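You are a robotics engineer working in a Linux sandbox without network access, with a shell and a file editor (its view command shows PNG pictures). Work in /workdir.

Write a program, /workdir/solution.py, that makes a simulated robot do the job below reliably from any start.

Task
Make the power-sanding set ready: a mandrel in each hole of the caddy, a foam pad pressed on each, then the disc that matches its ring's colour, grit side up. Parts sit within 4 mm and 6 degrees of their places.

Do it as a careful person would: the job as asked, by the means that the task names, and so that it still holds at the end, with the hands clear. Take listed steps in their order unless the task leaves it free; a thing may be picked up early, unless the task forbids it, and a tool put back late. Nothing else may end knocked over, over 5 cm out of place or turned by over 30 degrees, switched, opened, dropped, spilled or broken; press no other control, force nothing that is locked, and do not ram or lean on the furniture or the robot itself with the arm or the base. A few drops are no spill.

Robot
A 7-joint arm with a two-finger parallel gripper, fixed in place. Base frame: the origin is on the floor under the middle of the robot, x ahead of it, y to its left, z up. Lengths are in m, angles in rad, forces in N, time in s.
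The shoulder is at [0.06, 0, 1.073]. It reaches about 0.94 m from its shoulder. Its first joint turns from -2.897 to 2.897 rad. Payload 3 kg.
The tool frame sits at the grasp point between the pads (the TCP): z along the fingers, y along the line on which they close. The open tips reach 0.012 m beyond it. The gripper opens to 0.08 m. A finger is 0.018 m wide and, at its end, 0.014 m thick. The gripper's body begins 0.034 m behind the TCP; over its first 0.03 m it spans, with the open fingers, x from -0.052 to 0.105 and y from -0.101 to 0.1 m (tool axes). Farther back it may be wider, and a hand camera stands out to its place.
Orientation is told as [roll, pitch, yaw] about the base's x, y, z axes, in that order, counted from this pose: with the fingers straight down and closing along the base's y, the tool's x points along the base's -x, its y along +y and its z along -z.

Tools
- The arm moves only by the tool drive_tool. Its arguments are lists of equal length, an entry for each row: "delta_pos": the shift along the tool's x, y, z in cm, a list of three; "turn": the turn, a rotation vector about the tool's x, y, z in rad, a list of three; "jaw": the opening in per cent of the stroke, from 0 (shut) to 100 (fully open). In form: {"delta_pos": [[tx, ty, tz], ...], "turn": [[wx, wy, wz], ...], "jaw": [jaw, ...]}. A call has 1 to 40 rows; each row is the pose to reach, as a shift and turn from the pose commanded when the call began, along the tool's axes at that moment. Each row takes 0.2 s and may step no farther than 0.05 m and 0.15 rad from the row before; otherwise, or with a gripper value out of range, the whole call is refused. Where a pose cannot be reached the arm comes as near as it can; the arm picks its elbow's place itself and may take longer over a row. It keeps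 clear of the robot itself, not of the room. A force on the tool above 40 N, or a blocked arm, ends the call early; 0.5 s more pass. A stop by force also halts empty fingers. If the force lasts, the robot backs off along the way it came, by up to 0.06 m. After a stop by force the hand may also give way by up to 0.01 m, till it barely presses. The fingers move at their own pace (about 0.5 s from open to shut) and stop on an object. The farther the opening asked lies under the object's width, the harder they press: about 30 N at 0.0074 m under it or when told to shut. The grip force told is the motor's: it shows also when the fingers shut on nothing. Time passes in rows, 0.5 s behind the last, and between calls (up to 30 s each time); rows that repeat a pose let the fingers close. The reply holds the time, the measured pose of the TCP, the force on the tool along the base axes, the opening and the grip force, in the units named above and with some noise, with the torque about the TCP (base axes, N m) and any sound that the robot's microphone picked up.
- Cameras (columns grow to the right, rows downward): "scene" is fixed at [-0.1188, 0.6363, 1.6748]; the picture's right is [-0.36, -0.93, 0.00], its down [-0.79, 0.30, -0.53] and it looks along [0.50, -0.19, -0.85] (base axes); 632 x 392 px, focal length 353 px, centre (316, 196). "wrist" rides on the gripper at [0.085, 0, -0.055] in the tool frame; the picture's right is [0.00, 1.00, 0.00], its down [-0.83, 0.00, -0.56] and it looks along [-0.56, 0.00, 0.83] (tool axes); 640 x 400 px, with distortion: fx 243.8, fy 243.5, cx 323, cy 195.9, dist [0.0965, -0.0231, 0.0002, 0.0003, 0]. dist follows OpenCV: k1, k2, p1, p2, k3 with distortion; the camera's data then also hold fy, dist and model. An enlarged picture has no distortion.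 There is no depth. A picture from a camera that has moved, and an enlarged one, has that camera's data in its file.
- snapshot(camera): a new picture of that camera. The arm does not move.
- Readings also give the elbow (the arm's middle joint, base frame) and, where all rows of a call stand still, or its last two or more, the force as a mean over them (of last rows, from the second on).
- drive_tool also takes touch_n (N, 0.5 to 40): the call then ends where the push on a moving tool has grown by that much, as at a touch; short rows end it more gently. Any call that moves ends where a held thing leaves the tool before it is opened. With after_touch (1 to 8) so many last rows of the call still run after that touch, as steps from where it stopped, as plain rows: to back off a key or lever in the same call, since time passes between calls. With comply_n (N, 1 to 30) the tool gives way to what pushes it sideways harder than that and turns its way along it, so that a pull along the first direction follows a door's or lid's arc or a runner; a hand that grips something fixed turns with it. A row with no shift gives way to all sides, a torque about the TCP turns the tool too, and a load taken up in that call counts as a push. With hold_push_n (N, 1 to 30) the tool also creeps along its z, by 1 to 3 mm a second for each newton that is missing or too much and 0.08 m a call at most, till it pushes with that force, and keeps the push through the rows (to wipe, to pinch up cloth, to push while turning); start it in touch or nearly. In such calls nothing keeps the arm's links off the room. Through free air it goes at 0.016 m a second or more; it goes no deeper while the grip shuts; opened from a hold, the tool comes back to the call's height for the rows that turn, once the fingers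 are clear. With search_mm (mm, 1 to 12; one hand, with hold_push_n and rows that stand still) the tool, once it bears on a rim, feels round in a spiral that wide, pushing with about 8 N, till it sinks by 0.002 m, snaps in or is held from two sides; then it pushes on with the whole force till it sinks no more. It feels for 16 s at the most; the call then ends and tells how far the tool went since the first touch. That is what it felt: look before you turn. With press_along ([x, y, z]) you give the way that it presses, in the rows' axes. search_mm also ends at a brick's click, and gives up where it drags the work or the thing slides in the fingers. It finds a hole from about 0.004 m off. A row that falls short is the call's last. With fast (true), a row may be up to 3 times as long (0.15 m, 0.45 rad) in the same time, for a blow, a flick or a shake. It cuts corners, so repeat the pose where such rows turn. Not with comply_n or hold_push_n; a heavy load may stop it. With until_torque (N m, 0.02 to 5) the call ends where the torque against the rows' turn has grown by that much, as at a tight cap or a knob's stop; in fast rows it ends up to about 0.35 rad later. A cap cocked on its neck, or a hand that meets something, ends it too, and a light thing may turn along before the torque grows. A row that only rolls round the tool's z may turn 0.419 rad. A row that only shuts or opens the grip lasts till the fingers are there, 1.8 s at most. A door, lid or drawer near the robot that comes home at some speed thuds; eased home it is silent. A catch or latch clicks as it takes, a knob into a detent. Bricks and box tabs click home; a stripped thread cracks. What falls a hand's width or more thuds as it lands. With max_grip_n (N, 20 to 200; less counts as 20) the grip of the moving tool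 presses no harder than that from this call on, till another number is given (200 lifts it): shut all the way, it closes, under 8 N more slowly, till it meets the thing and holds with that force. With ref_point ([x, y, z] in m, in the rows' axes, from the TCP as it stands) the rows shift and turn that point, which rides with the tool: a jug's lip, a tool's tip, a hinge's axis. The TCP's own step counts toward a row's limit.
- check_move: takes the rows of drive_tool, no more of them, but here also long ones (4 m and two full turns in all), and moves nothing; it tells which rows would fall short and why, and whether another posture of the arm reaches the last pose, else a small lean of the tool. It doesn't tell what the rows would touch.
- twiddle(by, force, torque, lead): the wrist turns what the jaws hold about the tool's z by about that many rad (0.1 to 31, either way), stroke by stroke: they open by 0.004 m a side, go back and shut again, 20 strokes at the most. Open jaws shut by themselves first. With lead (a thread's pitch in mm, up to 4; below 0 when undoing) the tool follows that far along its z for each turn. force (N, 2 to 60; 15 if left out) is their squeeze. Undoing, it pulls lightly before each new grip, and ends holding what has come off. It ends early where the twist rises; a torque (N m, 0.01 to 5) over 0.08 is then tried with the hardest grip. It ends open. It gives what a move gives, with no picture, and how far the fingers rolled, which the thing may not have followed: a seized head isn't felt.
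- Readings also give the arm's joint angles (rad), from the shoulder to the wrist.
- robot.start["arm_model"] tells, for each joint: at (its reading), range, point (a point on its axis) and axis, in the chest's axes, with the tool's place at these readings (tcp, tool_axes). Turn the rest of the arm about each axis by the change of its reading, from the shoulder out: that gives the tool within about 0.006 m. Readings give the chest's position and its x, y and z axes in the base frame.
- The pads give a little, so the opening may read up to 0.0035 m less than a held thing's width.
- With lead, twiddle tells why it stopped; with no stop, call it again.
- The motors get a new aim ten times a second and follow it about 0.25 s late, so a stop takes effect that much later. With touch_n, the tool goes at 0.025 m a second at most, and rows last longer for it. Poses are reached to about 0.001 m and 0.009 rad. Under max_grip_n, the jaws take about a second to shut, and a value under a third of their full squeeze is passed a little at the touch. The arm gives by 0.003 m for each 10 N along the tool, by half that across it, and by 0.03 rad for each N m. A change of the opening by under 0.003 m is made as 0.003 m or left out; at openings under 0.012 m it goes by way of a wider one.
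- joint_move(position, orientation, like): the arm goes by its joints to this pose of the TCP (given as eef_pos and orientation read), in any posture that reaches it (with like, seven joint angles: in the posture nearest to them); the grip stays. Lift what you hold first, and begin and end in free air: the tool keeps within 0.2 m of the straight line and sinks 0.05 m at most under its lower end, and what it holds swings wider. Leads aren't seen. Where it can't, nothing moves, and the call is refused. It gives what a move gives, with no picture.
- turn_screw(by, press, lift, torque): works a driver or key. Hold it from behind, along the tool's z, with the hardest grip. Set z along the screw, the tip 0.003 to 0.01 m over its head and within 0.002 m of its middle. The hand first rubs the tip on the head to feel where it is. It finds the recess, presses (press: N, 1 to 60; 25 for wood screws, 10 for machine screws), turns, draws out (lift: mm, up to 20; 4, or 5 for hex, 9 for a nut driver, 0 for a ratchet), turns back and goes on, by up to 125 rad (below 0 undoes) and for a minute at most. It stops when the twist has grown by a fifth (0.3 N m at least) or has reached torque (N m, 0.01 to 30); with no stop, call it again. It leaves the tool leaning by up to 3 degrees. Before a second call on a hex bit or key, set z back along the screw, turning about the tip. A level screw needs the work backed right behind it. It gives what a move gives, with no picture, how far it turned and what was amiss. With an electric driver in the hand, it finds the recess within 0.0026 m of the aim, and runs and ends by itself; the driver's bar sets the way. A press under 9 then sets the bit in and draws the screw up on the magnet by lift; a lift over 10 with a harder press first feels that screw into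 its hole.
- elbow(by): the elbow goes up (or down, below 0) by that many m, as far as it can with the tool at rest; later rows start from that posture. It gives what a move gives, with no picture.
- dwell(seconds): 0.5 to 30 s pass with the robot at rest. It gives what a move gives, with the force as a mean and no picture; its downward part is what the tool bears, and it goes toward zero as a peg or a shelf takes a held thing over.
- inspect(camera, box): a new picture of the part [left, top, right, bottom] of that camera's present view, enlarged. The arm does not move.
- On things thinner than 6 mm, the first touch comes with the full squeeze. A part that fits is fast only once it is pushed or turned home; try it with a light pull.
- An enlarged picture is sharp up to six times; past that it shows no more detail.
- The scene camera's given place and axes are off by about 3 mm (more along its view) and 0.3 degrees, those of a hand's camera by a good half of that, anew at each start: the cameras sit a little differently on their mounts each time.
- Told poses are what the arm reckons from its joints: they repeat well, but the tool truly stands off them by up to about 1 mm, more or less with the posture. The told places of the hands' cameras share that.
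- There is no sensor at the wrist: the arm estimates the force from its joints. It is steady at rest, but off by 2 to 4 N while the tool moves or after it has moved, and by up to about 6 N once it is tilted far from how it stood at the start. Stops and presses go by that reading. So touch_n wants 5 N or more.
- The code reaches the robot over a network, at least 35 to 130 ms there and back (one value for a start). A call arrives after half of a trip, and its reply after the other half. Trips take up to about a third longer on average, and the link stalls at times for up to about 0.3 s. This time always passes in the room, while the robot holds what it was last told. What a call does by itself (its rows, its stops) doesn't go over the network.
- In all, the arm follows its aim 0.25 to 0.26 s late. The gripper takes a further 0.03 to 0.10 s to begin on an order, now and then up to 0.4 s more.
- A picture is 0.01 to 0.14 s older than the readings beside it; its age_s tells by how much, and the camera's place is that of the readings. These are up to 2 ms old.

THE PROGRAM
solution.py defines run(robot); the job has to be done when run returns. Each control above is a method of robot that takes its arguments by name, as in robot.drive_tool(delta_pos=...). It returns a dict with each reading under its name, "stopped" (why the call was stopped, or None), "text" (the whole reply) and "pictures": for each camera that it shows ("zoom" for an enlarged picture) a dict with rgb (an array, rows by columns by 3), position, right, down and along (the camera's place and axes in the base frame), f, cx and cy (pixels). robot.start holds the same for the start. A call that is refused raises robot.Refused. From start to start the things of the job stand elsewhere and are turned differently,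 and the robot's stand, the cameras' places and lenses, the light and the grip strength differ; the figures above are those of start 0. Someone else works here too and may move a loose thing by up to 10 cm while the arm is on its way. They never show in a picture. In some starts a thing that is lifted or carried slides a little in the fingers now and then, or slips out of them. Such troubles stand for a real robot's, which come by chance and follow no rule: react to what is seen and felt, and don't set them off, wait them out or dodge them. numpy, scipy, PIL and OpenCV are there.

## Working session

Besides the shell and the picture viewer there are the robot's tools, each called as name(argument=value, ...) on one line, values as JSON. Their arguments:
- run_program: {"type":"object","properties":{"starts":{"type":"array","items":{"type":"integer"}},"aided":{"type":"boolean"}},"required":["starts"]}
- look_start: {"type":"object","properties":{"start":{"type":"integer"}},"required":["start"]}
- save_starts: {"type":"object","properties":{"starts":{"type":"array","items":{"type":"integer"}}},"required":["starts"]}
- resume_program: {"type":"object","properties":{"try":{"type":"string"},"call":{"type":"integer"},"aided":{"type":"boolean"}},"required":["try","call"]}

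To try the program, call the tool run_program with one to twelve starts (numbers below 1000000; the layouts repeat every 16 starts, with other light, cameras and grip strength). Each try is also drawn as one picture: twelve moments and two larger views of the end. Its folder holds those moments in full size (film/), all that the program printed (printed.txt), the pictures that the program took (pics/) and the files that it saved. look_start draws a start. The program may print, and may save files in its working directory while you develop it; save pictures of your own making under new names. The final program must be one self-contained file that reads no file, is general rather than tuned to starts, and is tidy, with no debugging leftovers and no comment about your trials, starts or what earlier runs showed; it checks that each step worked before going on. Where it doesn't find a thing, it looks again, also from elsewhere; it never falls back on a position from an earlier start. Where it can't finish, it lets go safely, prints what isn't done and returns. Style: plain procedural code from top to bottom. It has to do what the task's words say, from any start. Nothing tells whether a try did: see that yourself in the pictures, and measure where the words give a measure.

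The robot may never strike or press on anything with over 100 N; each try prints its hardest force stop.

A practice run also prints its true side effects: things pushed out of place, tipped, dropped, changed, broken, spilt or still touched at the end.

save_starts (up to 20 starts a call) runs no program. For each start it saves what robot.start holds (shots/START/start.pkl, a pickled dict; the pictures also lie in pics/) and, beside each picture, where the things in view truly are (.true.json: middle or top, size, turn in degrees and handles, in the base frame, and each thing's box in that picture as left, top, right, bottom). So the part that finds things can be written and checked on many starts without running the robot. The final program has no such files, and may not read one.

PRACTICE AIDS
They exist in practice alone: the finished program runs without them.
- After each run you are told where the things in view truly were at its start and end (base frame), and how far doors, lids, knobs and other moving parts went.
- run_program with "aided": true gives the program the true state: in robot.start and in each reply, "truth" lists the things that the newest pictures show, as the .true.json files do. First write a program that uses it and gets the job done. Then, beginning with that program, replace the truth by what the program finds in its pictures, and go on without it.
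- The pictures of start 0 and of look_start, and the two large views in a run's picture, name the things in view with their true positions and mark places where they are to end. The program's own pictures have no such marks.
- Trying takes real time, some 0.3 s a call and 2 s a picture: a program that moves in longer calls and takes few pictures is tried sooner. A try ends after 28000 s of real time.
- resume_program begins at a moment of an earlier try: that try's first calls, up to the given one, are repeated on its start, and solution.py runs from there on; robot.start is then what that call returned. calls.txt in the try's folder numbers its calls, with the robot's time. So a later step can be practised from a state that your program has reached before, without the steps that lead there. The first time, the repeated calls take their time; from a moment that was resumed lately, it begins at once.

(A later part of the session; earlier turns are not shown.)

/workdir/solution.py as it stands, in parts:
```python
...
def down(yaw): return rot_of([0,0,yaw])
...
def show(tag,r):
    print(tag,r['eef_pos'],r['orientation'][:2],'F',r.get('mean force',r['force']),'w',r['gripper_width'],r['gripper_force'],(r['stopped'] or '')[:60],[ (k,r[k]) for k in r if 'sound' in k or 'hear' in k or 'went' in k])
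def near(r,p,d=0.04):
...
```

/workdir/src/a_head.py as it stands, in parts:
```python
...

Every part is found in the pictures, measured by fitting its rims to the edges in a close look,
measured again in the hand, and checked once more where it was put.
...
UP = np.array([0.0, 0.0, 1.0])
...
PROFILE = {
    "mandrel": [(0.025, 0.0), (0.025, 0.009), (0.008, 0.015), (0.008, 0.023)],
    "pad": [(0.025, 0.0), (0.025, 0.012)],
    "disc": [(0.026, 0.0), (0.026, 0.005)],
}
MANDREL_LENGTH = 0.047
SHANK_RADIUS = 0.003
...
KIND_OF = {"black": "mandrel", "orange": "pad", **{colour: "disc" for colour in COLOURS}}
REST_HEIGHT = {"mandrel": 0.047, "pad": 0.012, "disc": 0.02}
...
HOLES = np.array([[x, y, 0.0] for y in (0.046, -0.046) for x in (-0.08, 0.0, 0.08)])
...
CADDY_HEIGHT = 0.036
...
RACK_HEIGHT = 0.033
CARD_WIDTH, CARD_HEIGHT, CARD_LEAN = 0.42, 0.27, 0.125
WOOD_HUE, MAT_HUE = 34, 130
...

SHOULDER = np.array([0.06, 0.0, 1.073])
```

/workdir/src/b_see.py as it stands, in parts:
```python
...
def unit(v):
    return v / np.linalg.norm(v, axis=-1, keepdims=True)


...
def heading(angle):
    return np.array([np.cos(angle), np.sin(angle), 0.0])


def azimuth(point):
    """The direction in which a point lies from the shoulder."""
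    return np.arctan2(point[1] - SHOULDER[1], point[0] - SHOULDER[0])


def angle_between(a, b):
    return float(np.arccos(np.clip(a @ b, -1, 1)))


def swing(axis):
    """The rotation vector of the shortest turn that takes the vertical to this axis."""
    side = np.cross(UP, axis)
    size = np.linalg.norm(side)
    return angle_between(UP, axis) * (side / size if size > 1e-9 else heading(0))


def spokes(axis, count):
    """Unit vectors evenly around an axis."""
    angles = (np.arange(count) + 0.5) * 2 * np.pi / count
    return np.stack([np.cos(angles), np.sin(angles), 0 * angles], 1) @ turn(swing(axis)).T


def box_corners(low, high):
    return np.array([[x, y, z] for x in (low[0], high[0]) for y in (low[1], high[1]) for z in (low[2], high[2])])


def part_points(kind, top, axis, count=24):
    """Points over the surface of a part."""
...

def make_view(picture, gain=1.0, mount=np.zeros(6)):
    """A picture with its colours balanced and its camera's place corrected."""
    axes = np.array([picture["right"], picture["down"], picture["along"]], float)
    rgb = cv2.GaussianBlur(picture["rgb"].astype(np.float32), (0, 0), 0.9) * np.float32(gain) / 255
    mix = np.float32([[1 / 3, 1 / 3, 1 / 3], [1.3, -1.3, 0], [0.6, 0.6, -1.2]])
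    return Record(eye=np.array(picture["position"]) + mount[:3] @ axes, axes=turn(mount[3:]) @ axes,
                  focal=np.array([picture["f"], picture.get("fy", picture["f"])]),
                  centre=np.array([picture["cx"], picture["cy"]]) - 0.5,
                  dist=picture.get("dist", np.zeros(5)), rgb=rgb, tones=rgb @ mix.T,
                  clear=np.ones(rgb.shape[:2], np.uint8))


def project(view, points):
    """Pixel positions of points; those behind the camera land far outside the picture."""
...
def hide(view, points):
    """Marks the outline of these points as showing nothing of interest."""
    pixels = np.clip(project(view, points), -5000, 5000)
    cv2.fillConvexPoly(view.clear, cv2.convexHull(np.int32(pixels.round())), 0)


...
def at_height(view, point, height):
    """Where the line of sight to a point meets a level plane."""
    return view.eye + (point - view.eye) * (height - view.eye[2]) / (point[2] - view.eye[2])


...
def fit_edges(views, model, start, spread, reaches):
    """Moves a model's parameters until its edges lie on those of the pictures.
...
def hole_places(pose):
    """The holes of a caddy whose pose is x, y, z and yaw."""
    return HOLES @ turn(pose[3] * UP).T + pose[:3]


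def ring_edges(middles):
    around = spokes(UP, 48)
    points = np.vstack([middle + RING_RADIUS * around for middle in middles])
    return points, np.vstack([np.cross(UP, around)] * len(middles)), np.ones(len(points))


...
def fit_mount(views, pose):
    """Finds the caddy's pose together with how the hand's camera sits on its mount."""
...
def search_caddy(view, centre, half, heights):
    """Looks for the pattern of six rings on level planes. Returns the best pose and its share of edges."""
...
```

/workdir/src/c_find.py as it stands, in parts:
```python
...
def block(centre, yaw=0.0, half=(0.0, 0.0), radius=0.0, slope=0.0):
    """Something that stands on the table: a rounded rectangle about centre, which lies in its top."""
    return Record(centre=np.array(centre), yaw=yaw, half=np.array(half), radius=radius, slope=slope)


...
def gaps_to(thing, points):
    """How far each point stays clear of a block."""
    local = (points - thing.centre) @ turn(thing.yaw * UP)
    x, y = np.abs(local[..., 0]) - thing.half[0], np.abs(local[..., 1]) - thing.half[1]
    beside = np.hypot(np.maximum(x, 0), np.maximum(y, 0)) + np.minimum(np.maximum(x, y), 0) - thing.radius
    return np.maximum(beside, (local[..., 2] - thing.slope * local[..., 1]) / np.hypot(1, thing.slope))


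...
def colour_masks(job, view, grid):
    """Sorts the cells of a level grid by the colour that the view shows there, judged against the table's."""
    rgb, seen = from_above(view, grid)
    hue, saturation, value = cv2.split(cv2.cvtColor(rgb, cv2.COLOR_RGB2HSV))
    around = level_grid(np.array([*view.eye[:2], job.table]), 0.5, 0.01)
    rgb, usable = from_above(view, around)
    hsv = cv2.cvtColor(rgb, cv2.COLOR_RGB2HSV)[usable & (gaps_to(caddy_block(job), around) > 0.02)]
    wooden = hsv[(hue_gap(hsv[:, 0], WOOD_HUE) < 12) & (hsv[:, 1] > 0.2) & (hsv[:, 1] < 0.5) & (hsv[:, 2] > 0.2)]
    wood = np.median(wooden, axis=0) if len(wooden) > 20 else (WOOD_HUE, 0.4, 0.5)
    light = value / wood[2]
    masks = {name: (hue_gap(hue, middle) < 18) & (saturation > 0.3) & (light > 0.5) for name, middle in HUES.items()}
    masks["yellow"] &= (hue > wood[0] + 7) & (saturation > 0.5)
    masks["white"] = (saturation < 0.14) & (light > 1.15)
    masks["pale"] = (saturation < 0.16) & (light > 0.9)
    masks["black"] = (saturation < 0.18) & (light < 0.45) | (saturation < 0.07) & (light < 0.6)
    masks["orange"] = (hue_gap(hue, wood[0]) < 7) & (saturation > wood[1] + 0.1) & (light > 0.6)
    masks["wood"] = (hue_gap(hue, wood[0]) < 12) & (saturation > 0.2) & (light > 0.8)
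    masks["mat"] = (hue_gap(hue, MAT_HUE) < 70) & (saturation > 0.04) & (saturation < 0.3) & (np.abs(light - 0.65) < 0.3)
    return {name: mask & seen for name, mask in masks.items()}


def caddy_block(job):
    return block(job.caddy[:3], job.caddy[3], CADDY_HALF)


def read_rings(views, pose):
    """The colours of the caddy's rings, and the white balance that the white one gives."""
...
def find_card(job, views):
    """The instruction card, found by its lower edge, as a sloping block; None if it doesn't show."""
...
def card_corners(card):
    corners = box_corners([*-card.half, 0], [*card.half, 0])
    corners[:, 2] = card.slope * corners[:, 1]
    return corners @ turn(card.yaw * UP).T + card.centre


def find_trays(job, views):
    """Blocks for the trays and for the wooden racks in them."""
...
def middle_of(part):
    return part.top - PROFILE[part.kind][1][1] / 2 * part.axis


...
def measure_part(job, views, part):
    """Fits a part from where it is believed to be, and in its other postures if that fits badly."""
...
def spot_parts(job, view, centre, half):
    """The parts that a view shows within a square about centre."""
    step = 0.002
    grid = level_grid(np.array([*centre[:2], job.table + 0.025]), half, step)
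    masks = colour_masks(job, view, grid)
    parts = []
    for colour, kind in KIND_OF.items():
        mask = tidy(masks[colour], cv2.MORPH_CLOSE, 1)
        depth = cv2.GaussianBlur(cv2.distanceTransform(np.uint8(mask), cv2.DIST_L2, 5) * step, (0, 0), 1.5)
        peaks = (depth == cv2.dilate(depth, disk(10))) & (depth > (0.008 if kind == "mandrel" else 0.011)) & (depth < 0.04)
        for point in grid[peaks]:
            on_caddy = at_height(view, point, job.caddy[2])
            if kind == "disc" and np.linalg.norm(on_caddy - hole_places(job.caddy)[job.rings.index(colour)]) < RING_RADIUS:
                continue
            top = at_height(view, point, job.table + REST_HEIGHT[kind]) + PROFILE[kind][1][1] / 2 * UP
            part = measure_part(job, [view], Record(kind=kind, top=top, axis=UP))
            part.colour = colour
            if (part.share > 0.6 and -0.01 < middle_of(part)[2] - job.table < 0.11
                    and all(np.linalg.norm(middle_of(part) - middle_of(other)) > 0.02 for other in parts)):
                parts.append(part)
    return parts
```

View /workdir/tmp/a.png

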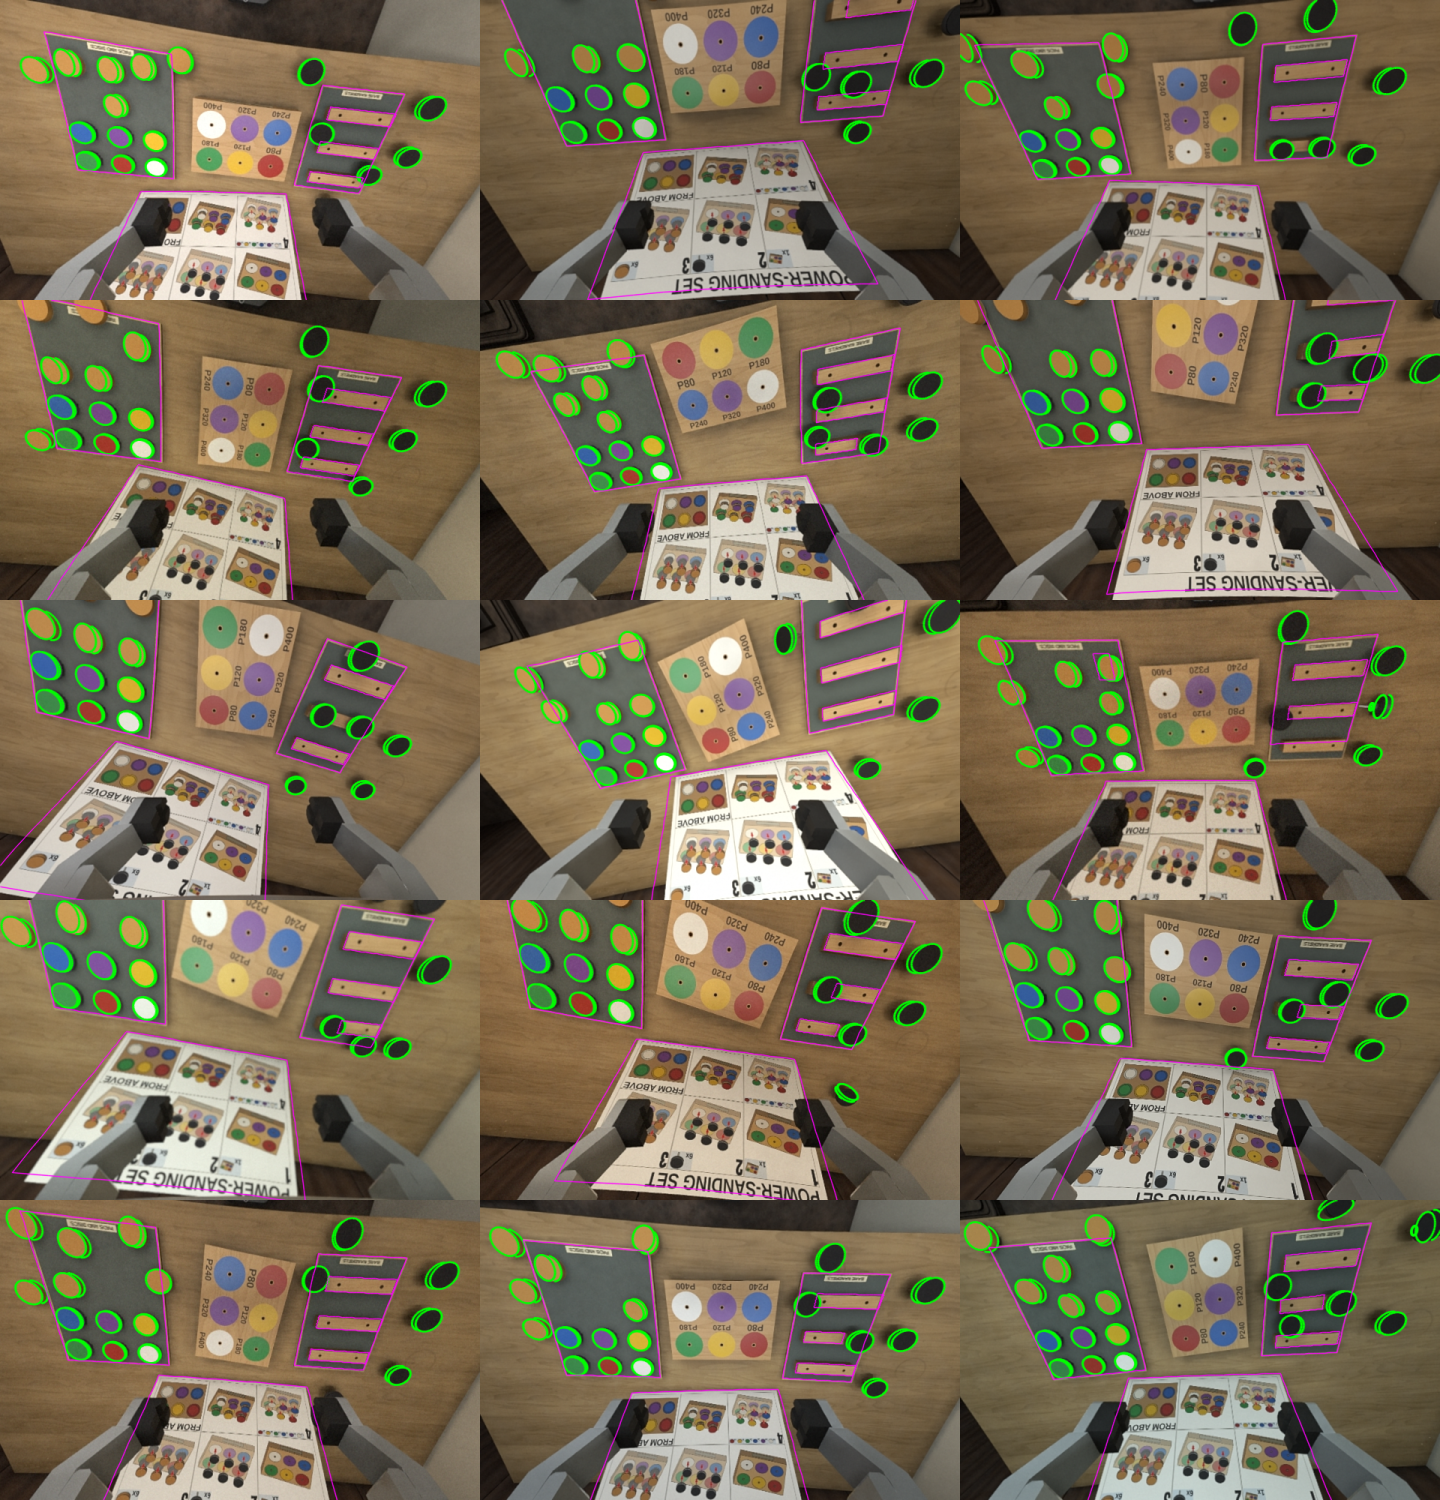

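```bash
cd /workdir && python3 - <<'E'
s=open('src/a_head.py').read()
s=s.replace('0.42, 0.27, 0.125','0.42, 0.275, 0.14')
s=s.replace('SHOULDER = np.array([0.06, 0.0, 1.073])\n','''# The robot.
SHOULDER = np.array([0.06, 0.0, 1.073])
DOWN = np.diag([-1.0, 1.0, -1.0])
REACH = (0.28, 0.716)
WRIST_MIDDLE, WRIST_RANGE = 0.87, 2.5
STROKE = 0.08
FINGER_END, FINGER_HALF = 0.012, 0.009

# How the parts are handled: jaw openings, leans of the hand, and the push that makes a part fast.
OPEN, RELEASE = 0.068, 0.058
GRIP = {"mandrel": 0.024, "pad": 0.034, "disc": 0.044}
LEANS = np.radians([0, -10, 10, -18, 18, -26, 26, -33, 33, -39, 39, -45, 45, -52])
PRESS = 22
''')
open('src/a_head.py','w').write(s)
s=open('src/c_find.py').read()
s=s.replace('''    masks["black"] = (saturation < 0.18) & (light < 0.45) | (saturation < 0.07) & (light < 0.6)
''','''    masks["black"] = (saturation < 0.18) & (light < 0.42)
    masks["dim"] = (saturation < 0.1) & (light < 0.6)
''').replace('(saturation > 0.04) & (saturation < 0.3)','(saturation > 0.03) & (saturation < 0.3)')
s=s.replace('''    for colour, kind in KIND_OF.items():
''','''    for colour, kind in [*KIND_OF.items(), ("dim", "mandrel")]:
''')
s=s.replace('''            top = at_height(view, point, job.table + REST_HEIGHT[kind]) + PROFILE[kind][1][1] / 2 * UP
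''','''            if any(np.linalg.norm(at_height(view, middle_of(other), point[2]) - point) < 0.025 for other in parts):
                continue
            top = at_height(view, point, job.table + REST_HEIGHT[kind]) + PROFILE[kind][1][1] / 2 * UP
''')
open('src/c_find.py','w').write(s)
E
cat > src/d_move.py <<'E'


# ---------------------------------------------------------------- the hand and the room it needs

def hand_boxes(opening):
    """Boxes round the hand in the tool's frame, each with the spacing of its sample points: fingers first."""
    boxes = []
    for side in (-1, 1):
        inner = side * opening / 2
        boxes += [([-FINGER_HALF, inner, -0.008], [FINGER_HALF, inner + side * 0.014, FINGER_END], 0.007),
                  ([-0.012, inner, -0.034], [0.012, inner + side * 0.028, -0.008], 0.01)]
    return boxes + [([-0.054, -0.105, -0.11], [0.035, 0.105, -0.032], 0.02),
                    ([0.035, -0.028, -0.11], [0.11, 0.028, -0.031], 0.02),
                    ([-0.075, -0.1, -0.26], [0.075, 0.1, -0.11], 0.05)]


def hand_points(opening):
    points = []
    for low, high, spacing in hand_boxes(opening):
        lines = [np.linspace(a, b, int(np.ceil(abs(b - a) / spacing)) + 1) for a, b in zip(low, high)]
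        cloud = np.stack(np.meshgrid(*lines), -1).reshape(-1, 3)
        points.append(cloud[(np.isclose(cloud, low) | np.isclose(cloud, high)).any(1)])
    return np.vstack(points)


def part_block(part):
    points = part_points(part.kind, part.top, part.axis)
    centre = (points.min(0) + points.max(0)) / 2
    return block([*centre[:2], points[:, 2].max()], radius=np.linalg.norm((points - centre)[:, :2], axis=1).max())


def obstacles(job, spare=()):
    """All that stands on the table, as blocks, but for the parts to spare."""
    parts = job.loose + [part for stack in job.stacks for part in stack]
    blocks = [block([0, 0, job.table], half=[2, 2]), caddy_block(job), *job.trays]
    blocks += [part_block(part) for part in parts if not any(part is other for other in spare)]
    if job.card:
        blocks.append(block(job.card.centre + 0.015 * UP, job.card.yaw, job.card.half, 0.005, job.card.slope))
    return blocks


def clearances(blocks, points, positions, axes):
    """The gap between points on the hand and each block, for each pose of the hand: [block, pose]."""
    cloud = np.einsum("pij,nj->pni", axes, points) + positions[:, None]
    near = [thing for thing in blocks if gaps_to(thing, positions).min() < 0.3]
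    return np.array([gaps_to(thing, cloud).min(1) for thing in near] + [np.ones(len(positions))])


def stretch_of(position, axes):
    """How far the wrist is from the shoulder with the tool at this pose."""
    wrist = position - 0.207 * axes[:, 2] - SHOULDER
    return np.hypot(wrist @ axes[:, 2], np.linalg.norm(np.cross(wrist, axes[:, 2])) - 0.088)


def coordinates(position, axes):
    """A pose as its position, its tilt and its yaw, which is counted within the wrist's range."""
    tilt = swing(-axes[:, 2])
    level = turn(-tilt) @ axes @ DOWN
    middle = azimuth(position) + WRIST_MIDDLE
    yaw = middle + (np.arctan2(level[1, 0], level[0, 0]) - middle + np.pi) % (2 * np.pi) - np.pi
    return np.array([*position, *tilt, yaw])


def pose_at(values):
    return values[:3], turn(values[3:6]) @ turn(values[6] * UP) @ DOWN


def rotation_between(axes, other):
    return Rotation.from_matrix(axes.T @ other).as_rotvec()


def leaning(point, lean):
    """A grip: an upright thing with its top at this point of the tool's frame, the hand leaning against it."""
    return Record(top=np.array(point, float), axis=np.array([-np.sin(lean), 0.0, -np.cos(lean)]))


def best_pose(job, grip, top, axis, opening, blocks, prefer=None):
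    """The hand's best pose that brings a grip onto top and axis, of all turns about that axis; None if none is."""
    upright = turn(-swing(DOWN @ grip.axis)) @ DOWN
    prefer = coordinates(job.position, job.axes)[6] - azimuth(job.position) if prefer is None else prefer
    options = []
    for spin in np.radians(np.arange(0, 360, 7.5)):
        axes = turn(swing(axis)) @ turn(spin * UP) @ upright
        position = top - axes @ grip.top
        yaw = coordinates(position, axes)[6] - azimuth(position)
        stretch = stretch_of(position, axes)
        failed = any(np.linalg.norm(position - other.position) < 0.03
                     and np.linalg.norm(rotation_between(axes, other.axes)) < 0.3 for other in job.out_of_reach)
        if REACH[0] < stretch < REACH[1] and abs(yaw - WRIST_MIDDLE) < WRIST_RANGE and axes[2, 2] < -0.4 and not failed:
            cost = (np.exp((stretch - REACH[1]) / 0.005) + 0.08 * abs(yaw - prefer)
                    + 0.02 * (yaw - WRIST_MIDDLE) ** 2 + 8 * axes[2, 1] ** 2)
            options.append(Record(position=position, axes=axes, cost=cost))
    if not options:
        return None
    gaps = clearances(blocks, hand_points(opening), np.array([option.position for option in options]),
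                      np.array([option.axes for option in options]))
    for option, crowding, gap in zip(options, 2 * np.exp(-np.maximum(gaps, -0.03) / 0.003).sum(0), gaps.min(0)):
        option.cost, option.gap = option.cost + crowding, gap
    best = min(options, key=lambda option: option.cost)
    return best if best.gap > -0.003 else None


# ---------------------------------------------------------------- moving

def note(job, reply):
    job.reading = reply
    job.position = np.array(reply["eef_pos"], float)
    job.axes = Rotation.from_euler("xyz", reply["orientation"]).as_matrix() @ DOWN


def rows_to(job, poses):
    return dict(delta_pos=[(100 * (position - job.position) @ job.axes).tolist() for position, _ in poses],
                turn=[rotation_between(job.axes, axes).tolist() for _, axes in poses],
                jaw=[100 * job.jaw / STROKE] * len(poses))


def drive(job, poses, **options):
    """Runs the tool through these poses. Returns whether it went all the way."""
    for first in range(0, len(poses), 20):
        batch = poses[first:first + 20]
        note(job, job.robot.drive_tool(**rows_to(job, batch), **options))
        if job.reading["stopped"] or np.linalg.norm(job.position - batch[-1][0]) > 0.015:
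            return False
    return True


def path_through(stations, step):
    """Poses that lead through stations, which are given as coordinates."""
    poses = []
    for start, end in zip(stations, stations[1:]):
        change = np.abs(end - start)
        count = int(np.ceil(max(np.linalg.norm(change[:3]) / step, (np.linalg.norm(change[3:6]) + change[6]) / 0.115)))
        poses += [pose_at(values) for values in np.linspace(start, end, count + 1)[1:]]
    return poses + [pose_at(stations[-1])]


def move(job, position, axes=None, step=0.04, **options):
    """Goes straight to a pose."""
    goal = coordinates(position, job.axes if axes is None else axes)
    return drive(job, path_through([coordinates(job.position, job.axes), goal], step), **options)


def stay(job, rows=3, **options):
    """Keeps the pose that is commanded, for the jaws to move or for a steady reading of the force."""
    drive(job, [(job.position, job.axes)] * rows, **options)
    return np.array(job.reading.get("mean force", job.reading["force"]))


def set_jaw(job, opening):
    job.jaw = opening
    stay(job, 4)


def travel(job, position, axes):
    """Goes to a pose by the lowest way that is clear of everything. Returns whether the hand got there."""
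    points = hand_points(job.jaw)
    if job.held:
        points = np.vstack([points, part_points(job.held.kind, job.held.top, job.held.axis, 8)])
    blocks = obstacles(job) + [block([0, 0, job.table + 0.075], half=[2, 2])]
    ends = [coordinates(job.position, job.axes), coordinates(position, axes)]
    for height, radius in [(height, radius) for height in (0.1, 0.12, 0.15, 0.19, 0.25, 0.33) for radius in (1, 0.7, 0.55)]:
        raised = [np.array([*end[:2], max(end[2], job.table + height), *end[3:]]) for end in ends]
        drawn_in = [end.copy() for end in raised]
        for end in drawn_in:
            end[:2] += (SHOULDER[:2] - end[:2]) * max(0, 1 - radius / np.linalg.norm(end[:2] - SHOULDER[:2]))
        way = path_through([raised[0], *drawn_in, raised[1]], 0.025)
        gaps = clearances(blocks, points, np.array([pose[0] for pose in way]), np.array([pose[1] for pose in way]))
        if gaps.min() > 0.012 and max(stretch_of(*pose) for pose in way) < REACH[1]:
            break
    return drive(job, path_through([ends[0], raised[0], *drawn_in, raised[1], ends[1]], 0.04))


def can_reach(job, position, axes):
    return "would fall short" not in job.robot.check_move(**rows_to(job, [(position, axes)]))


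# ---------------------------------------------------------------- looking

def hand_camera(job):
    """The hand's camera as it stands now, without a picture."""
    return Record(**{**vars(job.camera), "eye": job.position + job.axes @ job.camera.eye, "axes": job.camera.axes @ job.axes.T})


def look(job, point=None, size=0.048):
    """A picture from the hand's camera, enlarged round a point if one is given, with the fingers masked."""
    if point is None:
        reply = job.robot.snapshot(camera="wrist")
    else:
        camera = hand_camera(job)
        limit = np.array(camera.clear.shape[::-1])
        pixels = project(camera, point + size * spokes(unit(camera.eye - point), 12))
        low = np.clip(pixels.min(0), 0, limit - 60)
        reply = job.robot.inspect(camera="wrist", box=np.int32([*low, *np.clip(pixels.max(0), low + 60, limit)]).tolist())
    note(job, reply)
    view = make_view(reply["pictures"]["wrist" if point is None else "zoom"], job.gain, job.mount)
    for low, high, _ in hand_boxes(reply["gripper_width"])[:4]:
        hide(view, box_corners(low, high) @ job.axes.T + job.position)
    if job.card and point is None:
        hide(view, card_corners(job.card))
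    return view


def look_from(job, point, distance, lean=0.0, prefer=None):
    """Brings the hand's camera over a point, with the point well clear of the fingers in its picture."""
    ray = np.array([-np.sin(0.42), 0.0, np.cos(0.42)])
    for more in (0.0, 0.05, 0.1, 0.16):
        for change in (0.0, -0.3, 0.3, -0.6):
            grip = leaning(job.camera.eye + (distance + more) * ray, lean + change)
            pose = best_pose(job, grip, point, UP, job.jaw, obstacles(job), prefer)
            if pose and pose.gap > 0.015:
                return travel(job, pose.position, pose.axes)
    return False
E
cat > src/e_job.py <<'E'


# ---------------------------------------------------------------- getting to know the table

def overview(job, direction, radius=0.56, lean=-0.22):
    """A picture from high over the table, above everything on it."""
    height = max(job.table + 0.39, job.position[2])
    move(job, np.array([*job.position[:2], height]))
    move(job, np.array([*(SHOULDER + radius * heading(direction))[:2], height]), turn(direction * UP) @ DOWN @ turn([0, -lean, 0]))
    return look(job)


def locate_caddy(job):
    """The caddy's rough pose from the first pictures, else from a look round with the hand; or None."""
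    centre, heights = SHOULDER + [0.4, 0.1, 0.0], np.arange(0.66, 0.92, 0.03)
    for camera in ("scene", "wrist"):
        pose, share = search_caddy(make_view(job.robot.start["pictures"][camera]), centre, 0.75, heights)
        if share > 0.7:
            return pose
    for direction in azimuth(job.position) + np.array([0, -0.6, -1.2, -1.8, 0.6, 1.2]):
        pose, share = search_caddy(overview(job, np.clip(direction, -2, 2)), centre, 0.75, heights)
        if share > 0.7:
            return pose
    return None


def set_caddy(job, pose):
    job.caddy, job.table = pose, pose[2] - CADDY_HEIGHT


def take_stock(job, view, centre, half):
    """Brings the list of loose parts up to date with what a view shows."""
    for part in spot_parts(job, view, centre, half):
        middle = middle_of(part)
        seated = [other for stack in job.stacks for other in stack if other.kind == part.kind]
        if any(np.linalg.norm(at_height(view, middle, other.top[2]) - other.top) < 0.02 for other in seated):
            continue
        same = [other for other in job.loose if other.kind == part.kind and np.linalg.norm(middle_of(other) - middle) < 0.035]
        part.tries = 0
        if not same:
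            job.loose.append(part)
        elif np.linalg.norm((middle_of(same[0]) - middle)[:2]) > 0.01 and part.share > 0.8:
            same[0].top, same[0].axis, same[0].colour = part.top, part.axis, part.colour


def study_table(job):
    """Finds the caddy, the colours of its rings, the camera's true place, the card, the trays and the parts."""
    pose = locate_caddy(job)
    if pose is None:
        return False
    set_caddy(job, pose)
    ahead = azimuth(pose)
    view = overview(job, ahead, np.linalg.norm((pose[:3] - SHOULDER)[:2]))
    pose, share = search_caddy(view, pose, 0.3, pose[2] + np.array([-0.03, 0.0, 0.03]))
    if share < 0.7:
        return False
    set_caddy(job, pose)
    job.rings, job.gain = read_rings([view], pose)
    views = [look(job)]
    for radius in (0.62, 0.7):
        views.append(overview(job, ahead, radius))
        job.card = find_card(job, views)
        if job.card:
            break

    views = []
    for yaw, lean in ((-1.2, 0.0), (0.0, 0.25), (0.0, -0.45), (1.4, 0.0), (2.8, 0.0)):
        look_from(job, pose[:3], 0.25, lean, yaw)
        views.append(look(job))
    pose, mount, share = fit_mount(views, pose)
    if share < 0.7:
        return False
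    set_caddy(job, pose)
    job.mount = mount
    job.rings, gain = read_rings(views, pose)
    job.gain = job.gain * gain

    views = survey(job, ((0.5, 0.6), (0.0, 0.62), (-0.5, 0.6), (-0.5, 0.46), (0.5, 0.46)))
    job.trays = find_trays(job, views)
    return True


def survey(job, stations):
    """Lists the loose parts from overviews at these directions from the caddy and distances from the shoulder."""
    views = []
    for direction, radius in stations:
        views.append(overview(job, azimuth(job.caddy) + direction, radius, -0.22 if radius < 0.65 else 0.0))
        take_stock(job, views[-1], views[-1].eye, 0.4)
    return views


def forget(job, part):
    job.loose = [other for other in job.loose if other is not part]


# ---------------------------------------------------------------- picking up

def grip_for(kind, lean):
    """Where a part sits in the hand. A pad is held high enough for the fingertips to stay above its underside."""
    grip = leaning([0, 0, {"mandrel": 0.006, "pad": 0.0075, "disc": 0.008}[kind]], lean)
    depth = PROFILE[kind][1][1] / 2
    if kind == "pad":
        depth = 0.009 - (FINGER_END - grip.top[2]) * np.cos(lean) - FINGER_HALF * abs(np.sin(lean))
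    grip.top += depth * grip.axis
    return grip


def seat_of(job, hole):
    """Where the top of the next part at a hole belongs."""
    stack = job.stacks[hole]
    kind = KINDS[len(stack)]
    return (stack[-1].top if stack else hole_places(job.caddy)[hole]) + PROFILE[kind][-1][1] * UP


def holes_for(job, part):
    return [hole for hole, stack in enumerate(job.stacks)
            if len(stack) == KINDS.index(part.kind) and (part.kind != "disc" or job.rings[hole] == part.colour)]


def plan_placing(job, part, grip, holes):
    """The best pose, with its hole, in which the hand can seat a part that it holds in this grip; or None."""
    poses = []
    for hole in holes:
        pose = best_pose(job, grip, seat_of(job, hole), UP, RELEASE, obstacles(job, [part, *job.stacks[hole]]))
        if pose:
            pose.hole = hole
            poses.append(pose)
            if pose.cost < 0.4:
                break
    return min(poses, key=lambda pose: pose.cost, default=None)


def plan_grasp(job, part):
    """The best pose in which to take a part, such that it can be seated afterwards; or None."""
    best = None
    for lean in LEANS:
        cost = 1.5 * lean ** 2
        if best and cost > best.cost:
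            break
        grip = grip_for(part.kind, lean)
        grasp = best_pose(job, grip, part.top, part.axis, OPEN, obstacles(job, [part]))
        if grasp is None or (best and cost + grasp.cost > best.cost):
            continue
        placing = plan_placing(job, part, grip, holes_for(job, part))
        if placing and (best is None or cost + grasp.cost + placing.cost < best.cost):
            best = Record(position=grasp.position, axes=grasp.axes, grip=grip, cost=cost + grasp.cost + placing.cost)
    return best


def remeasure(job, part, views):
    """Measures a loose part anew. Returns whether it is still there."""
    fit = measure_part(job, views, part)
    if fit.share > 0.55:
        part.top, part.axis = fit.top, fit.axis
    return fit.share > 0.55


def aligned(job, grip, top, axis):
    """The pose nearest to the hand's present one that brings a grip onto top and axis."""
    now = job.axes @ grip.axis
    side = np.cross(now, axis)
    axes = turn(side * angle_between(now, axis) / max(np.linalg.norm(side), 1e-9)) @ job.axes
    return top - axes @ grip.top, axes


def reach_for(job, part):
    """Brings the open fingers round a loose part, measuring it on the way down. Returns the grip, or None."""
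    job.jaw = OPEN
    for _ in range(5):
        grasp = plan_grasp(job, part)
        if grasp is None:
            return None
        if not (travel(job, grasp.position + 0.06 * UP - 0.06 * grasp.axes[:, 2], grasp.axes)
                and can_reach(job, grasp.position, grasp.axes)):
            job.out_of_reach.append(grasp)
            continue
        take_stock(job, look(job), part.top, 0.18)
        views = [look(job, middle_of(part))]
        if not remeasure(job, part, views):
            forget(job, part)
            return None
        if not grasp_holds(job, part, grasp):
            continue
        position, axes = aligned(job, grasp.grip, part.top, part.axis)
        move(job, position + 0.035 * UP, axes)
        views.append(look(job, middle_of(part)))
        if not (remeasure(job, part, views) and grasp_holds(job, part, grasp)):
            continue
        position, axes = aligned(job, grasp.grip, part.top, part.axis)
        move(job, position, axes, touch_n=8)
        seen = fit_part([look(job, middle_of(part))], part.kind, part.top, part.axis, 0.004, (0.005, 0.001, 0.03))
        if seen.share > 0.5 and np.linalg.norm(job.position - position) < 0.004:
            move(job, position + (seen.top - part.top) * [1, 1, 0], axes)
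            return grasp.grip
        move(job, job.position + 0.05 * UP)
    return None


def grasp_holds(job, part, grasp):
    """Whether a planned grasp still suits the part as it was last measured."""
    position, axes = aligned(job, grasp.grip, part.top, part.axis)
    gap = clearances(obstacles(job, [part]), hand_points(OPEN), position[None], axes[None]).min()
    return (np.linalg.norm(position - grasp.position) < 0.02 and np.linalg.norm(rotation_between(axes, grasp.axes)) < 0.15
            and gap > min(grasp.gap, 0.003) - 0.0015 and stretch_of(position, axes) < REACH[1] + 0.001)


def is_holding(job):
    return job.reading["gripper_width"] > job.jaw + 0.0008 and job.reading["gripper_force"] > 2.5


def measure_held(job):
    """Measures how the part sits in the fingers. Returns whether it is still held."""
    held = job.held
    view = look(job, job.position + job.axes @ middle_of(held), 0.038)
    if not is_holding(job):
        return False
    squeeze = None if held.kind == "disc" else (job.axes[:, 1], job.reading["gripper_width"])
    top, axis = job.position + job.axes @ held.top, job.axes @ held.axis
    fit = fit_part([view], held.kind, top, axis, 0.003, (0.004, 0.004, 0.06), squeeze)
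    if fit.share < 0.75:
        others = [fit_part([view], held.kind, top, turn(tilt * job.axes[:, 1]) @ axis, 0.008, (0.01, 0.01, 0.2), squeeze)
                  for tilt in (0, -0.25, 0.25, -0.5, 0.5)]
        fit = max([fit, *others], key=lambda fit: fit.share)
    if fit.share > 0.45:
        held.top, held.axis = (fit.top - job.position) @ job.axes, fit.axis @ job.axes
    return True


def pick_up(job, part):
    """Takes a loose part and lifts it. Returns whether it is in the hand."""
    grip = reach_for(job, part)
    if grip is None:
        return False
    set_jaw(job, GRIP[part.kind])
    if is_holding(job):
        forget(job, part)
        job.held = Record(kind=part.kind, colour=part.colour, top=grip.top, axis=grip.axis)
        move(job, job.position + 0.06 * UP, step=0.02)
        if measure_held(job):
            return True
    let_go(job)
    return False


def let_go(job):
    job.held = None
    set_jaw(job, RELEASE)
    move(job, job.position + 0.05 * UP, step=0.025)


# ---------------------------------------------------------------- seating

def measure_seat(job, hole):
    """Measures the ring or the topmost part at a hole, with the held part out of the way."""
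    stack = job.stacks[hole]
    view = look(job, stack[-1].top if stack else hole_places(job.caddy)[hole], 0.05)
    if job.held:
        hide(view, part_points(job.held.kind, job.held.top, job.held.axis) @ job.axes.T + job.position)
    if stack:
        fit = fit_part([view], stack[-1].kind, stack[-1].top, UP, 0.003, (0.004, 0.0015, 0.02))
        place, share = fit.top, fit.share
    else:
        place, share = fit_edges([view], lambda values, _: ring_edges([values]), hole_places(job.caddy)[hole],
                                 [0.005, 0.005, 0.0015], np.geomspace(0.005, 0.0005, 7))
    return place + PROFILE[KINDS[len(stack)]][-1][1] * UP if share > 0.5 else None


def lower_mandrel(job, position, axes):
    """Puts the held mandrel's shank into the hole under it, feeling for the hole if it bears on the rim."""
    entry = position + (MANDREL_LENGTH - PROFILE["mandrel"][-1][1] - 0.005) * UP
    free = stay(job, 2)
    move(job, entry, axes, 0.004)
    if stay(job, 2)[2] - free[2] > 4.5:
        move(job, job.position + 0.002 * UP)
        stay(job, 4, hold_push_n=8, search_mm=5, press_along=(-UP @ job.axes).tolist())
    if job.position[2] < entry[2] + 0.002:
        move(job, np.array([*job.position[:2], position[2] - 0.001]), step=0.005, touch_n=10)
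    return abs(job.position[2] - position[2]) < 0.004


def seat(job):
    """Carries the held part to its place and sets it down there. Returns the hole, or None."""
    for _ in range(4):
        holes = sorted(holes_for(job, job.held), key=lambda hole: -np.linalg.norm(seat_of(job, hole) - SHOULDER))
        pose = plan_placing(job, job.held, job.held, holes)
        if pose is None:
            return None
        lift = (MANDREL_LENGTH - PROFILE["mandrel"][-1][1] if job.held.kind == "mandrel" else 0.0) * UP
        arrived = travel(job, pose.position + lift + 0.03 * UP - 0.055 * pose.axes[:, 2], pose.axes)
        if not is_holding(job):
            return None
        if not (arrived and can_reach(job, pose.position, pose.axes)):
            job.out_of_reach.append(pose)
            continue
        top = measure_seat(job, pose.hole)
        if top is None:
            continue
        if not measure_held(job):
            return None
        position, axes = aligned(job, job.held, top, UP)
        move(job, position + lift + 0.012 * UP, axes, 0.025)
        if not measure_held(job):
            return None
        position, axes = aligned(job, job.held, top, UP)
        move(job, position + lift + 0.004 * UP, axes)
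        if job.held.kind != "mandrel":
            move(job, position - 0.001 * UP, axes, 0.002, touch_n=6)
            return pose.hole
        move(job, position + lift + 0.003 * UP, axes)
        if lower_mandrel(job, position, axes):
            return pose.hole
        move(job, position + lift + 0.02 * UP, step=0.01)
    return None


def check_seated(job, hole, part):
    """Measures a part that was set down. Returns whether it sits straight on its hole."""
    view = look(job, middle_of(part))
    fit = fit_part([view], part.kind, part.top, UP, 0.003, (0.004, 0.003, 0.05))
    place = hole_places(job.caddy)[hole] + sum(PROFILE[kind][-1][1] for kind in KINDS[:KINDS.index(part.kind) + 1]) * UP
    part.top, part.axis = fit.top, fit.axis
    return (fit.share > 0.55 and np.linalg.norm((fit.top - place)[:2]) < 0.0032 and abs(fit.top[2] - place[2]) < 0.003
            and angle_between(fit.axis, UP) < np.radians(4.5))


def press(job, hole):
    """Presses the topmost part at a hole with the shut fingertips. Returns whether the full push was felt."""
    part = job.stacks[hole][-1]
    for lean in LEANS[:7]:
        grip = leaning([0, 0, FINGER_END], lean)
        pose = best_pose(job, grip, part.top - 0.003 * UP, UP, 0.0, obstacles(job, job.stacks[hole]))
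        if pose and pose.cost < 1.5:
            break
    else:
        return False
    job.jaw = 0.0
    if np.linalg.norm(rotation_between(job.axes, pose.axes)) > 0.2:
        travel(job, pose.position + 0.04 * UP, pose.axes)
    move(job, pose.position + 0.01 * UP, pose.axes)
    free = stay(job, 2)
    move(job, pose.position, pose.axes, 0.004)
    stay(job, 8, hold_push_n=PRESS, press_along=(-UP @ job.axes).tolist())
    push = stay(job, 2)[2] - free[2]
    move(job, pose.position + 0.07 * UP, step=0.025)
    job.jaw = OPEN
    stay(job)
    return push > 0.7 * PRESS


def fit_one(job, part):
    """Takes one loose part to its place, makes it fast and checks it."""
    if not pick_up(job, part):
        return
    hole = seat(job)
    placed = job.held
    let_go(job)
    if hole is None:
        take_stock(job, look(job), job.position, 0.3)
        return
    placed.top, placed.axis = seat_of(job, hole), UP
    if not check_seated(job, hole, placed):
        take_stock(job, look(job), job.position, 0.3)
        return
    job.stacks[hole].append(placed)
    if placed.kind != "mandrel":
        press(job, hole)
        check_seated(job, hole, placed)


def next_part(job, kind):
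    """The loose part to take next: those that need a leaning hand come first, while there is room for it."""
    parts = [part for part in job.loose if part.kind == kind and part.tries < 3 and holes_for(job, part)]
    return min(parts, default=None, key=lambda part: (
        part.tries, -angle_between(part.axis, UP) - 5 * max(0.0, np.linalg.norm((part.top - SHOULDER)[:2]) - 0.77),
        np.linalg.norm(part.top - job.caddy[:3])))


def run(robot):
    job = Record(robot=robot, jaw=OPEN, held=None, gain=1.0, mount=np.zeros(6), card=None, trays=[], loose=[],
                 stacks=[[] for _ in HOLES], out_of_reach=[], table=robot.start["eef_pos"][2] - 0.3)
    note(job, robot.start)
    job.camera = make_view(robot.start["pictures"]["wrist"])
    job.camera.eye, job.camera.axes = (job.camera.eye - job.position) @ job.axes, job.camera.axes @ job.axes
    if not study_table(job):
        print("Not done: the caddy was not found.")
        return
    for level, kind in enumerate(KINDS):
        searches = 0
        while any(len(stack) == level for stack in job.stacks) and searches < 3:
            part = next_part(job, kind)
            if part is None:
                searches += 1
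                survey(job, ((0.7, 0.5), (0.4, 0.7), (0.0, 0.45), (-0.4, 0.7), (-0.7, 0.5)))
                continue
            part.tries += 1
            fit_one(job, part)
    overview(job, azimuth(job.caddy), 0.45)
    for colour, stack in zip(job.rings, job.stacks):
        if len(stack) < len(KINDS):
            print(f"Not done: the {colour} ring lacks its {', '.join(KINDS[len(stack):])}.")
E
sed -i 's/^MANDREL_LENGTH = /KINDS = list(PROFILE)\nMANDREL_LENGTH = /' src/a_head.py
sed -i 's/grip=grip, cost=cost + grasp.cost + placing.cost)/grip=grip, gap=grasp.gap,\n                          cost=cost + grasp.cost + placing.cost)/' src/e_job.py
cat > src/z_dev.py <<'E'


# ---- development log (not part of the final program)
import json as _json, time as _time, traceback as _tb
_LOG = []; _J = [None]; _N = [0]
def _log(*a): _LOG.append('[%d] ' % _N[0] + ' '.join(str(x) for x in a))
def _f(v, k=1e3): return np.round(np.array(v) * k, 1).tolist()
def _tilt(a): return round(np.degrees(angle_between(a, UP)), 1)
_TR = {'mandrel': 'sanding mandrel', 'pad': 'foam pad', 'disc': 'abrasive disc'}
def _true(kind, top, axis):
    mid = top - axis * (0.0235 if kind == 'mandrel' else PROFILE[kind][1][1] / 2)
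    T = [t for t in (_J[0].reading.get('truth') or []) if t['name'] == _TR[kind]]
    if not T: return ''
    t = min(T, key=lambda t: np.linalg.norm(mid - t['centre']))
    return 'ERR %s truetilt %s' % (_f(mid - t['centre']), t['tilt'])
class _Robot:
    def __init__(s, r): s._r = r; s.start = r.start; s.Refused = r.Refused
    def __getattr__(s, name):
        def call(**k):
            _N[0] += 1
            r = getattr(s._r, name)(**k)
            if name == 'check_move':
                if 'would fall short' in r: _log('  check_move', r['text'][:200])
                return r
            extra = {q: r[q] for q in r if 'sound' in q or 'hear' in q}
            if r['stopped'] or extra: _log('  STOP', name, (r['stopped'] or '')[:110], extra, r['eef_pos'], r['gripper_width'])
            return r
        return call
def _wrap(name, show):
    f = globals()[name]
    def g(*a, **k):
        r = f(*a, **k); m = show(r, *a, **k)
        if m: _log(name, m)
        return r
    globals()[name] = g
_last = [None]
_fp = fit_part
def fit_part(*a, **k):
    r = _fp(*a, **k); _last[0] = r; return r
_wrap('note', lambda r, job, reply: _J.__setitem__(0, job))
_wrap('study_table', lambda r, job: r and 'caddy %s %s card %s trays %d loose %s' % (_f(job.caddy), ''.join(c[0] for c in job.rings), bool(job.card), len(job.trays), [sum(p.kind == k for p in job.loose) for k in KINDS]))
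_wrap('plan_grasp', lambda r, job, p: '%s %s at %s tilt %s -> ' % (p.kind, p.colour, _f(p.top), _tilt(p.axis)) + ('None' if r is None else 'lean %.0f yaw %.0f gap %.1f stretch %.3f cost %.2f' % (np.degrees(np.arcsin(-r.grip.axis[0])), np.degrees(coordinates(r.position, r.axes)[6] - azimuth(r.position)), r.gap * 1e3, stretch_of(r.position, r.axes), r.cost)))
_wrap('measure_part', lambda r, *a: _last.__setitem__(0, r))
_wrap('remeasure', lambda r, job, p, v: '  %d views share %.2f tilt %s %s' % (len(v), _last[0].share, _tilt(p.axis), _true(p.kind, p.top, p.axis)))
_wrap('grasp_holds', lambda r, *a: None if r else '  no')
_wrap('reach_for', lambda r, job, p: '  %s share %.2f q %s' % (r is not None, _last[0].share, _f(job.reading['joint angles'], 1)))
_wrap('measure_held', lambda r, job: '  %s share %.2f top %s axis %s w %.1f f %.0f %s' % (r, _last[0].share, _f(job.held.top), _f(job.held.axis[:2], 57.3), job.reading['gripper_width'] * 1e3, job.reading['gripper_force'], _true(job.held.kind, job.position + job.axes @ job.held.top, job.axes @ job.held.axis)))
_wrap('measure_seat', lambda r, job, h: '  hole %d %s' % (h, None if r is None else _f(r - seat_of(job, h))))
_wrap('lower_mandrel', lambda r, job, p, a: '  %s off %s' % (r, _f(job.position - p)))
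_wrap('check_seated', lambda r, job, h, p: '  %s share %.2f off %s tilt %s %s' % (r, _last[0].share, _f(p.top - hole_places(job.caddy)[h]), _tilt(p.axis), _true(p.kind, p.top, p.axis)))
_wrap('press', lambda r, job, h: '  %s' % r)
_wrap('travel', lambda r, job, p, a: None if r else 'FAILED to %s at %s q %s' % (_f(p), _f(job.position), _f(job.reading['joint angles'], 1)))
_wrap('survey', lambda r, job, s: 'loose %s' % [sum(p.kind == k for p in job.loose) for k in KINDS])
_wrap('stay', lambda r, job, rows=3, **k: k and '  %s F %s z %.4f' % (list(k), _f(r, 1), job.position[2]))
_run = run
def run(robot):
    t0 = _time.process_time()
    try:
        _run(_Robot(robot))
    except Exception:
        _log(_tb.format_exc()); print(_tb.format_exc()[-600:])
    finally:
        _log('end: clock', _J[0].reading['clock'], 'cpu %.0f' % (_time.process_time() - t0))
        open('log.txt', 'w').write('\n'.join(_LOG) + '\n')
E
cat > build.sh <<'E'
#!/bin/sh
# ./build.sh dev -> with logging appendix;  ./build.sh -> final program
cd /workdir
if [ "$1" = dev ]; then cat src/[a-y]_*.py src/z_dev.py $2 > solution.py; else cat src/[a-y]_*.py > solution.py; fi
python3 -m py_compile solution.py && rm -rf __pycache__ && wc -l solution.py
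E
chmod +x build.sh && ./build.sh dev && python3 -m pyflakes solution.py 2>&1 | head
```

```text
1185 solution.py
python3.13: No module named pyflakes
```

run_program(starts=[2], aided=true)

```text
start 2: the program crashed; ended at 5 s after 3 calls; force stops 0; side effects: none; picture: runs/011_start2/film.png
truly, at the start (base frame, m): mandrel caddy middle [0.514, 0.403, 0.758], turned 45.0 degrees; foam pad middle [0.526, 0.169, 0.746], turned 57.0 degrees; abrasive disc middle [0.826, 0.249, 0.76], turned -45.0 degrees; sanding mandrel middle [0.225, 0.436, 0.763], turned 73.0 degrees; foam pad middle [0.676, 0.057, 0.755], turned 22.0 degrees; abrasive disc middle [0.714, 0.253, 0.76], turned -45.0 degrees; sanding mandrel middle [0.326, 0.746, 0.763], turned -84.0 degrees; foam pad middle [0.726, -0.047, 0.752], turned 26.0 degrees; abrasive disc middle [0.884, 0.191, 0.76], turned -45.0 degrees; sanding mandrel middle [0.331, 0.345, 0.763], turned -37.0 degrees; foam pad middle [0.597, 0.202, 0.754], turned -142.0 degrees; abrasive disc middle [0.83, 0.138, 0.76], turned -45.0 degrees; sanding mandrel middle [0.376, 0.656, 0.772], turned -45.0 degrees; foam pad middle [0.718, 0.142, 0.755], turned -45.0 degrees; abrasive disc middle [0.772, 0.195, 0.76], turned -45.0 degrees; sanding mandrel middle [0.44, 0.593, 0.772], turned -45.0 degrees
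truly, at the end (base frame, m): mandrel caddy middle [0.514, 0.403, 0.758], turned 45.0 degrees; sanding mandrel middle [0.203, 0.636, 0.763], turned 25.0 degrees; foam pad middle [0.526, 0.169, 0.746], turned 57.0 degrees; abrasive disc middle [0.826, 0.249, 0.76], turned -45.0 degrees; sanding mandrel middle [0.225, 0.436, 0.763], turned 73.0 degrees; foam pad middle [0.676, 0.057, 0.755], turned 22.0 degrees; abrasive disc middle [0.714, 0.253, 0.76], turned -45.0 degrees; sanding mandrel middle [0.326, 0.746, 0.763], turned -84.0 degrees; foam pad middle [0.726, -0.047, 0.752], turned 26.0 degrees; abrasive disc middle [0.884, 0.191, 0.76], turned -45.0 degrees; sanding mandrel middle [0.331, 0.345, 0.763], turned -37.0 degrees; foam pad middle [0.597, 0.202, 0.754], turned -142.0 degrees; abrasive disc middle [0.83, 0.138, 0.76], turned -45.0 degrees; sanding mandrel middle [0.376, 0.656, 0.772], turned -45.0 degrees; foam pad middle [0.718, 0.142, 0.755], turned -45.0 degrees; abrasive disc middle [0.772, 0.195, 0.76], turned -45.0 degrees
~~~~~~~~~^^^^^
  File "solution.py", line 1153, in g
    r = f(*a, **k); m = show(r, *a, **k)
  File "solution.py", line 773, in study_table
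    view = overview(job, ahead, np.linalg.norm((pose[:3] - SHOULDER)[:2]))
  File "solution.py", line 730, in overview
    return look(job)
  File "solution.py", line 702, in look
    note(job, reply)
    ~~~~^^^^^^^^^^^^
  File "solution.py", line 1153, in g
    r = f(*a, **k); m = show(r, *a, **k)
  File "solution.py", line 615, in note
    job.position = np.array(reply["eef_pos"], float)
                            ~~~~~^^^^^^^^^^^
KeyError: 'eef_pos'

Traceback (most recent call last):
  File "solution.py", line 1184, in run
    _log('end: clock', _J[0].reading['clock'], 'cpu %.0f' % (_time.process_time() - t0))
                       ~~~~~~~~~~~~~^^^^^^^^^
KeyError: 'clock'
```

```bash
cd /workdir && python3 - <<'E'
s=open('src/d_move.py').read()
s=s.replace('''    note(job, reply)
    view = make_view(reply["pictures"]["wrist" if point is None else "zoom"], job.gain, job.mount)
    for low, high, _ in hand_boxes(reply["gripper_width"])[:4]:
''','''    picture = reply["pictures"]["wrist" if point is None else "zoom"]
    job.axes = Rotation.from_matrix(camera_axes(picture).T @ job.camera.axes).as_matrix()
    job.position = picture["position"] - job.axes @ job.camera.eye
    view = make_view(picture, job.gain, job.mount)
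    for low, high, _ in hand_boxes(job.reading["gripper_width"])[:4]:
''')
open('src/d_move.py','w').write(s)
s=open('src/b_see.py').read()
s=s.replace('''def make_view(''','''def camera_axes(picture):
    return np.array([picture["right"], picture["down"], picture["along"]], float)


def make_view(''').replace('''    axes = np.array([picture["right"], picture["down"], picture["along"]], float)
    rgb''','''    axes = camera_axes(picture)
    rgb''')
open('src/b_see.py','w').write(s)
s=open('src/z_dev.py').read()
s=s.replace("(_J[0].reading.get('truth') or [])","_T").replace("_LOG = [];","_T = []; _LOG = [];").replace("            extra = {","            if r.get('truth'): _T[:] = r['truth']\n            extra = {").replace("if r['stopped'] or extra","if r.get('stopped') or extra").replace("r['eef_pos'], r['gripper_width'])","r.get('eef_pos'), r.get('gripper_width'))")
open('src/z_dev.py','w').write(s)
E
./build.sh dev
```

```text
1192 solution.py
```

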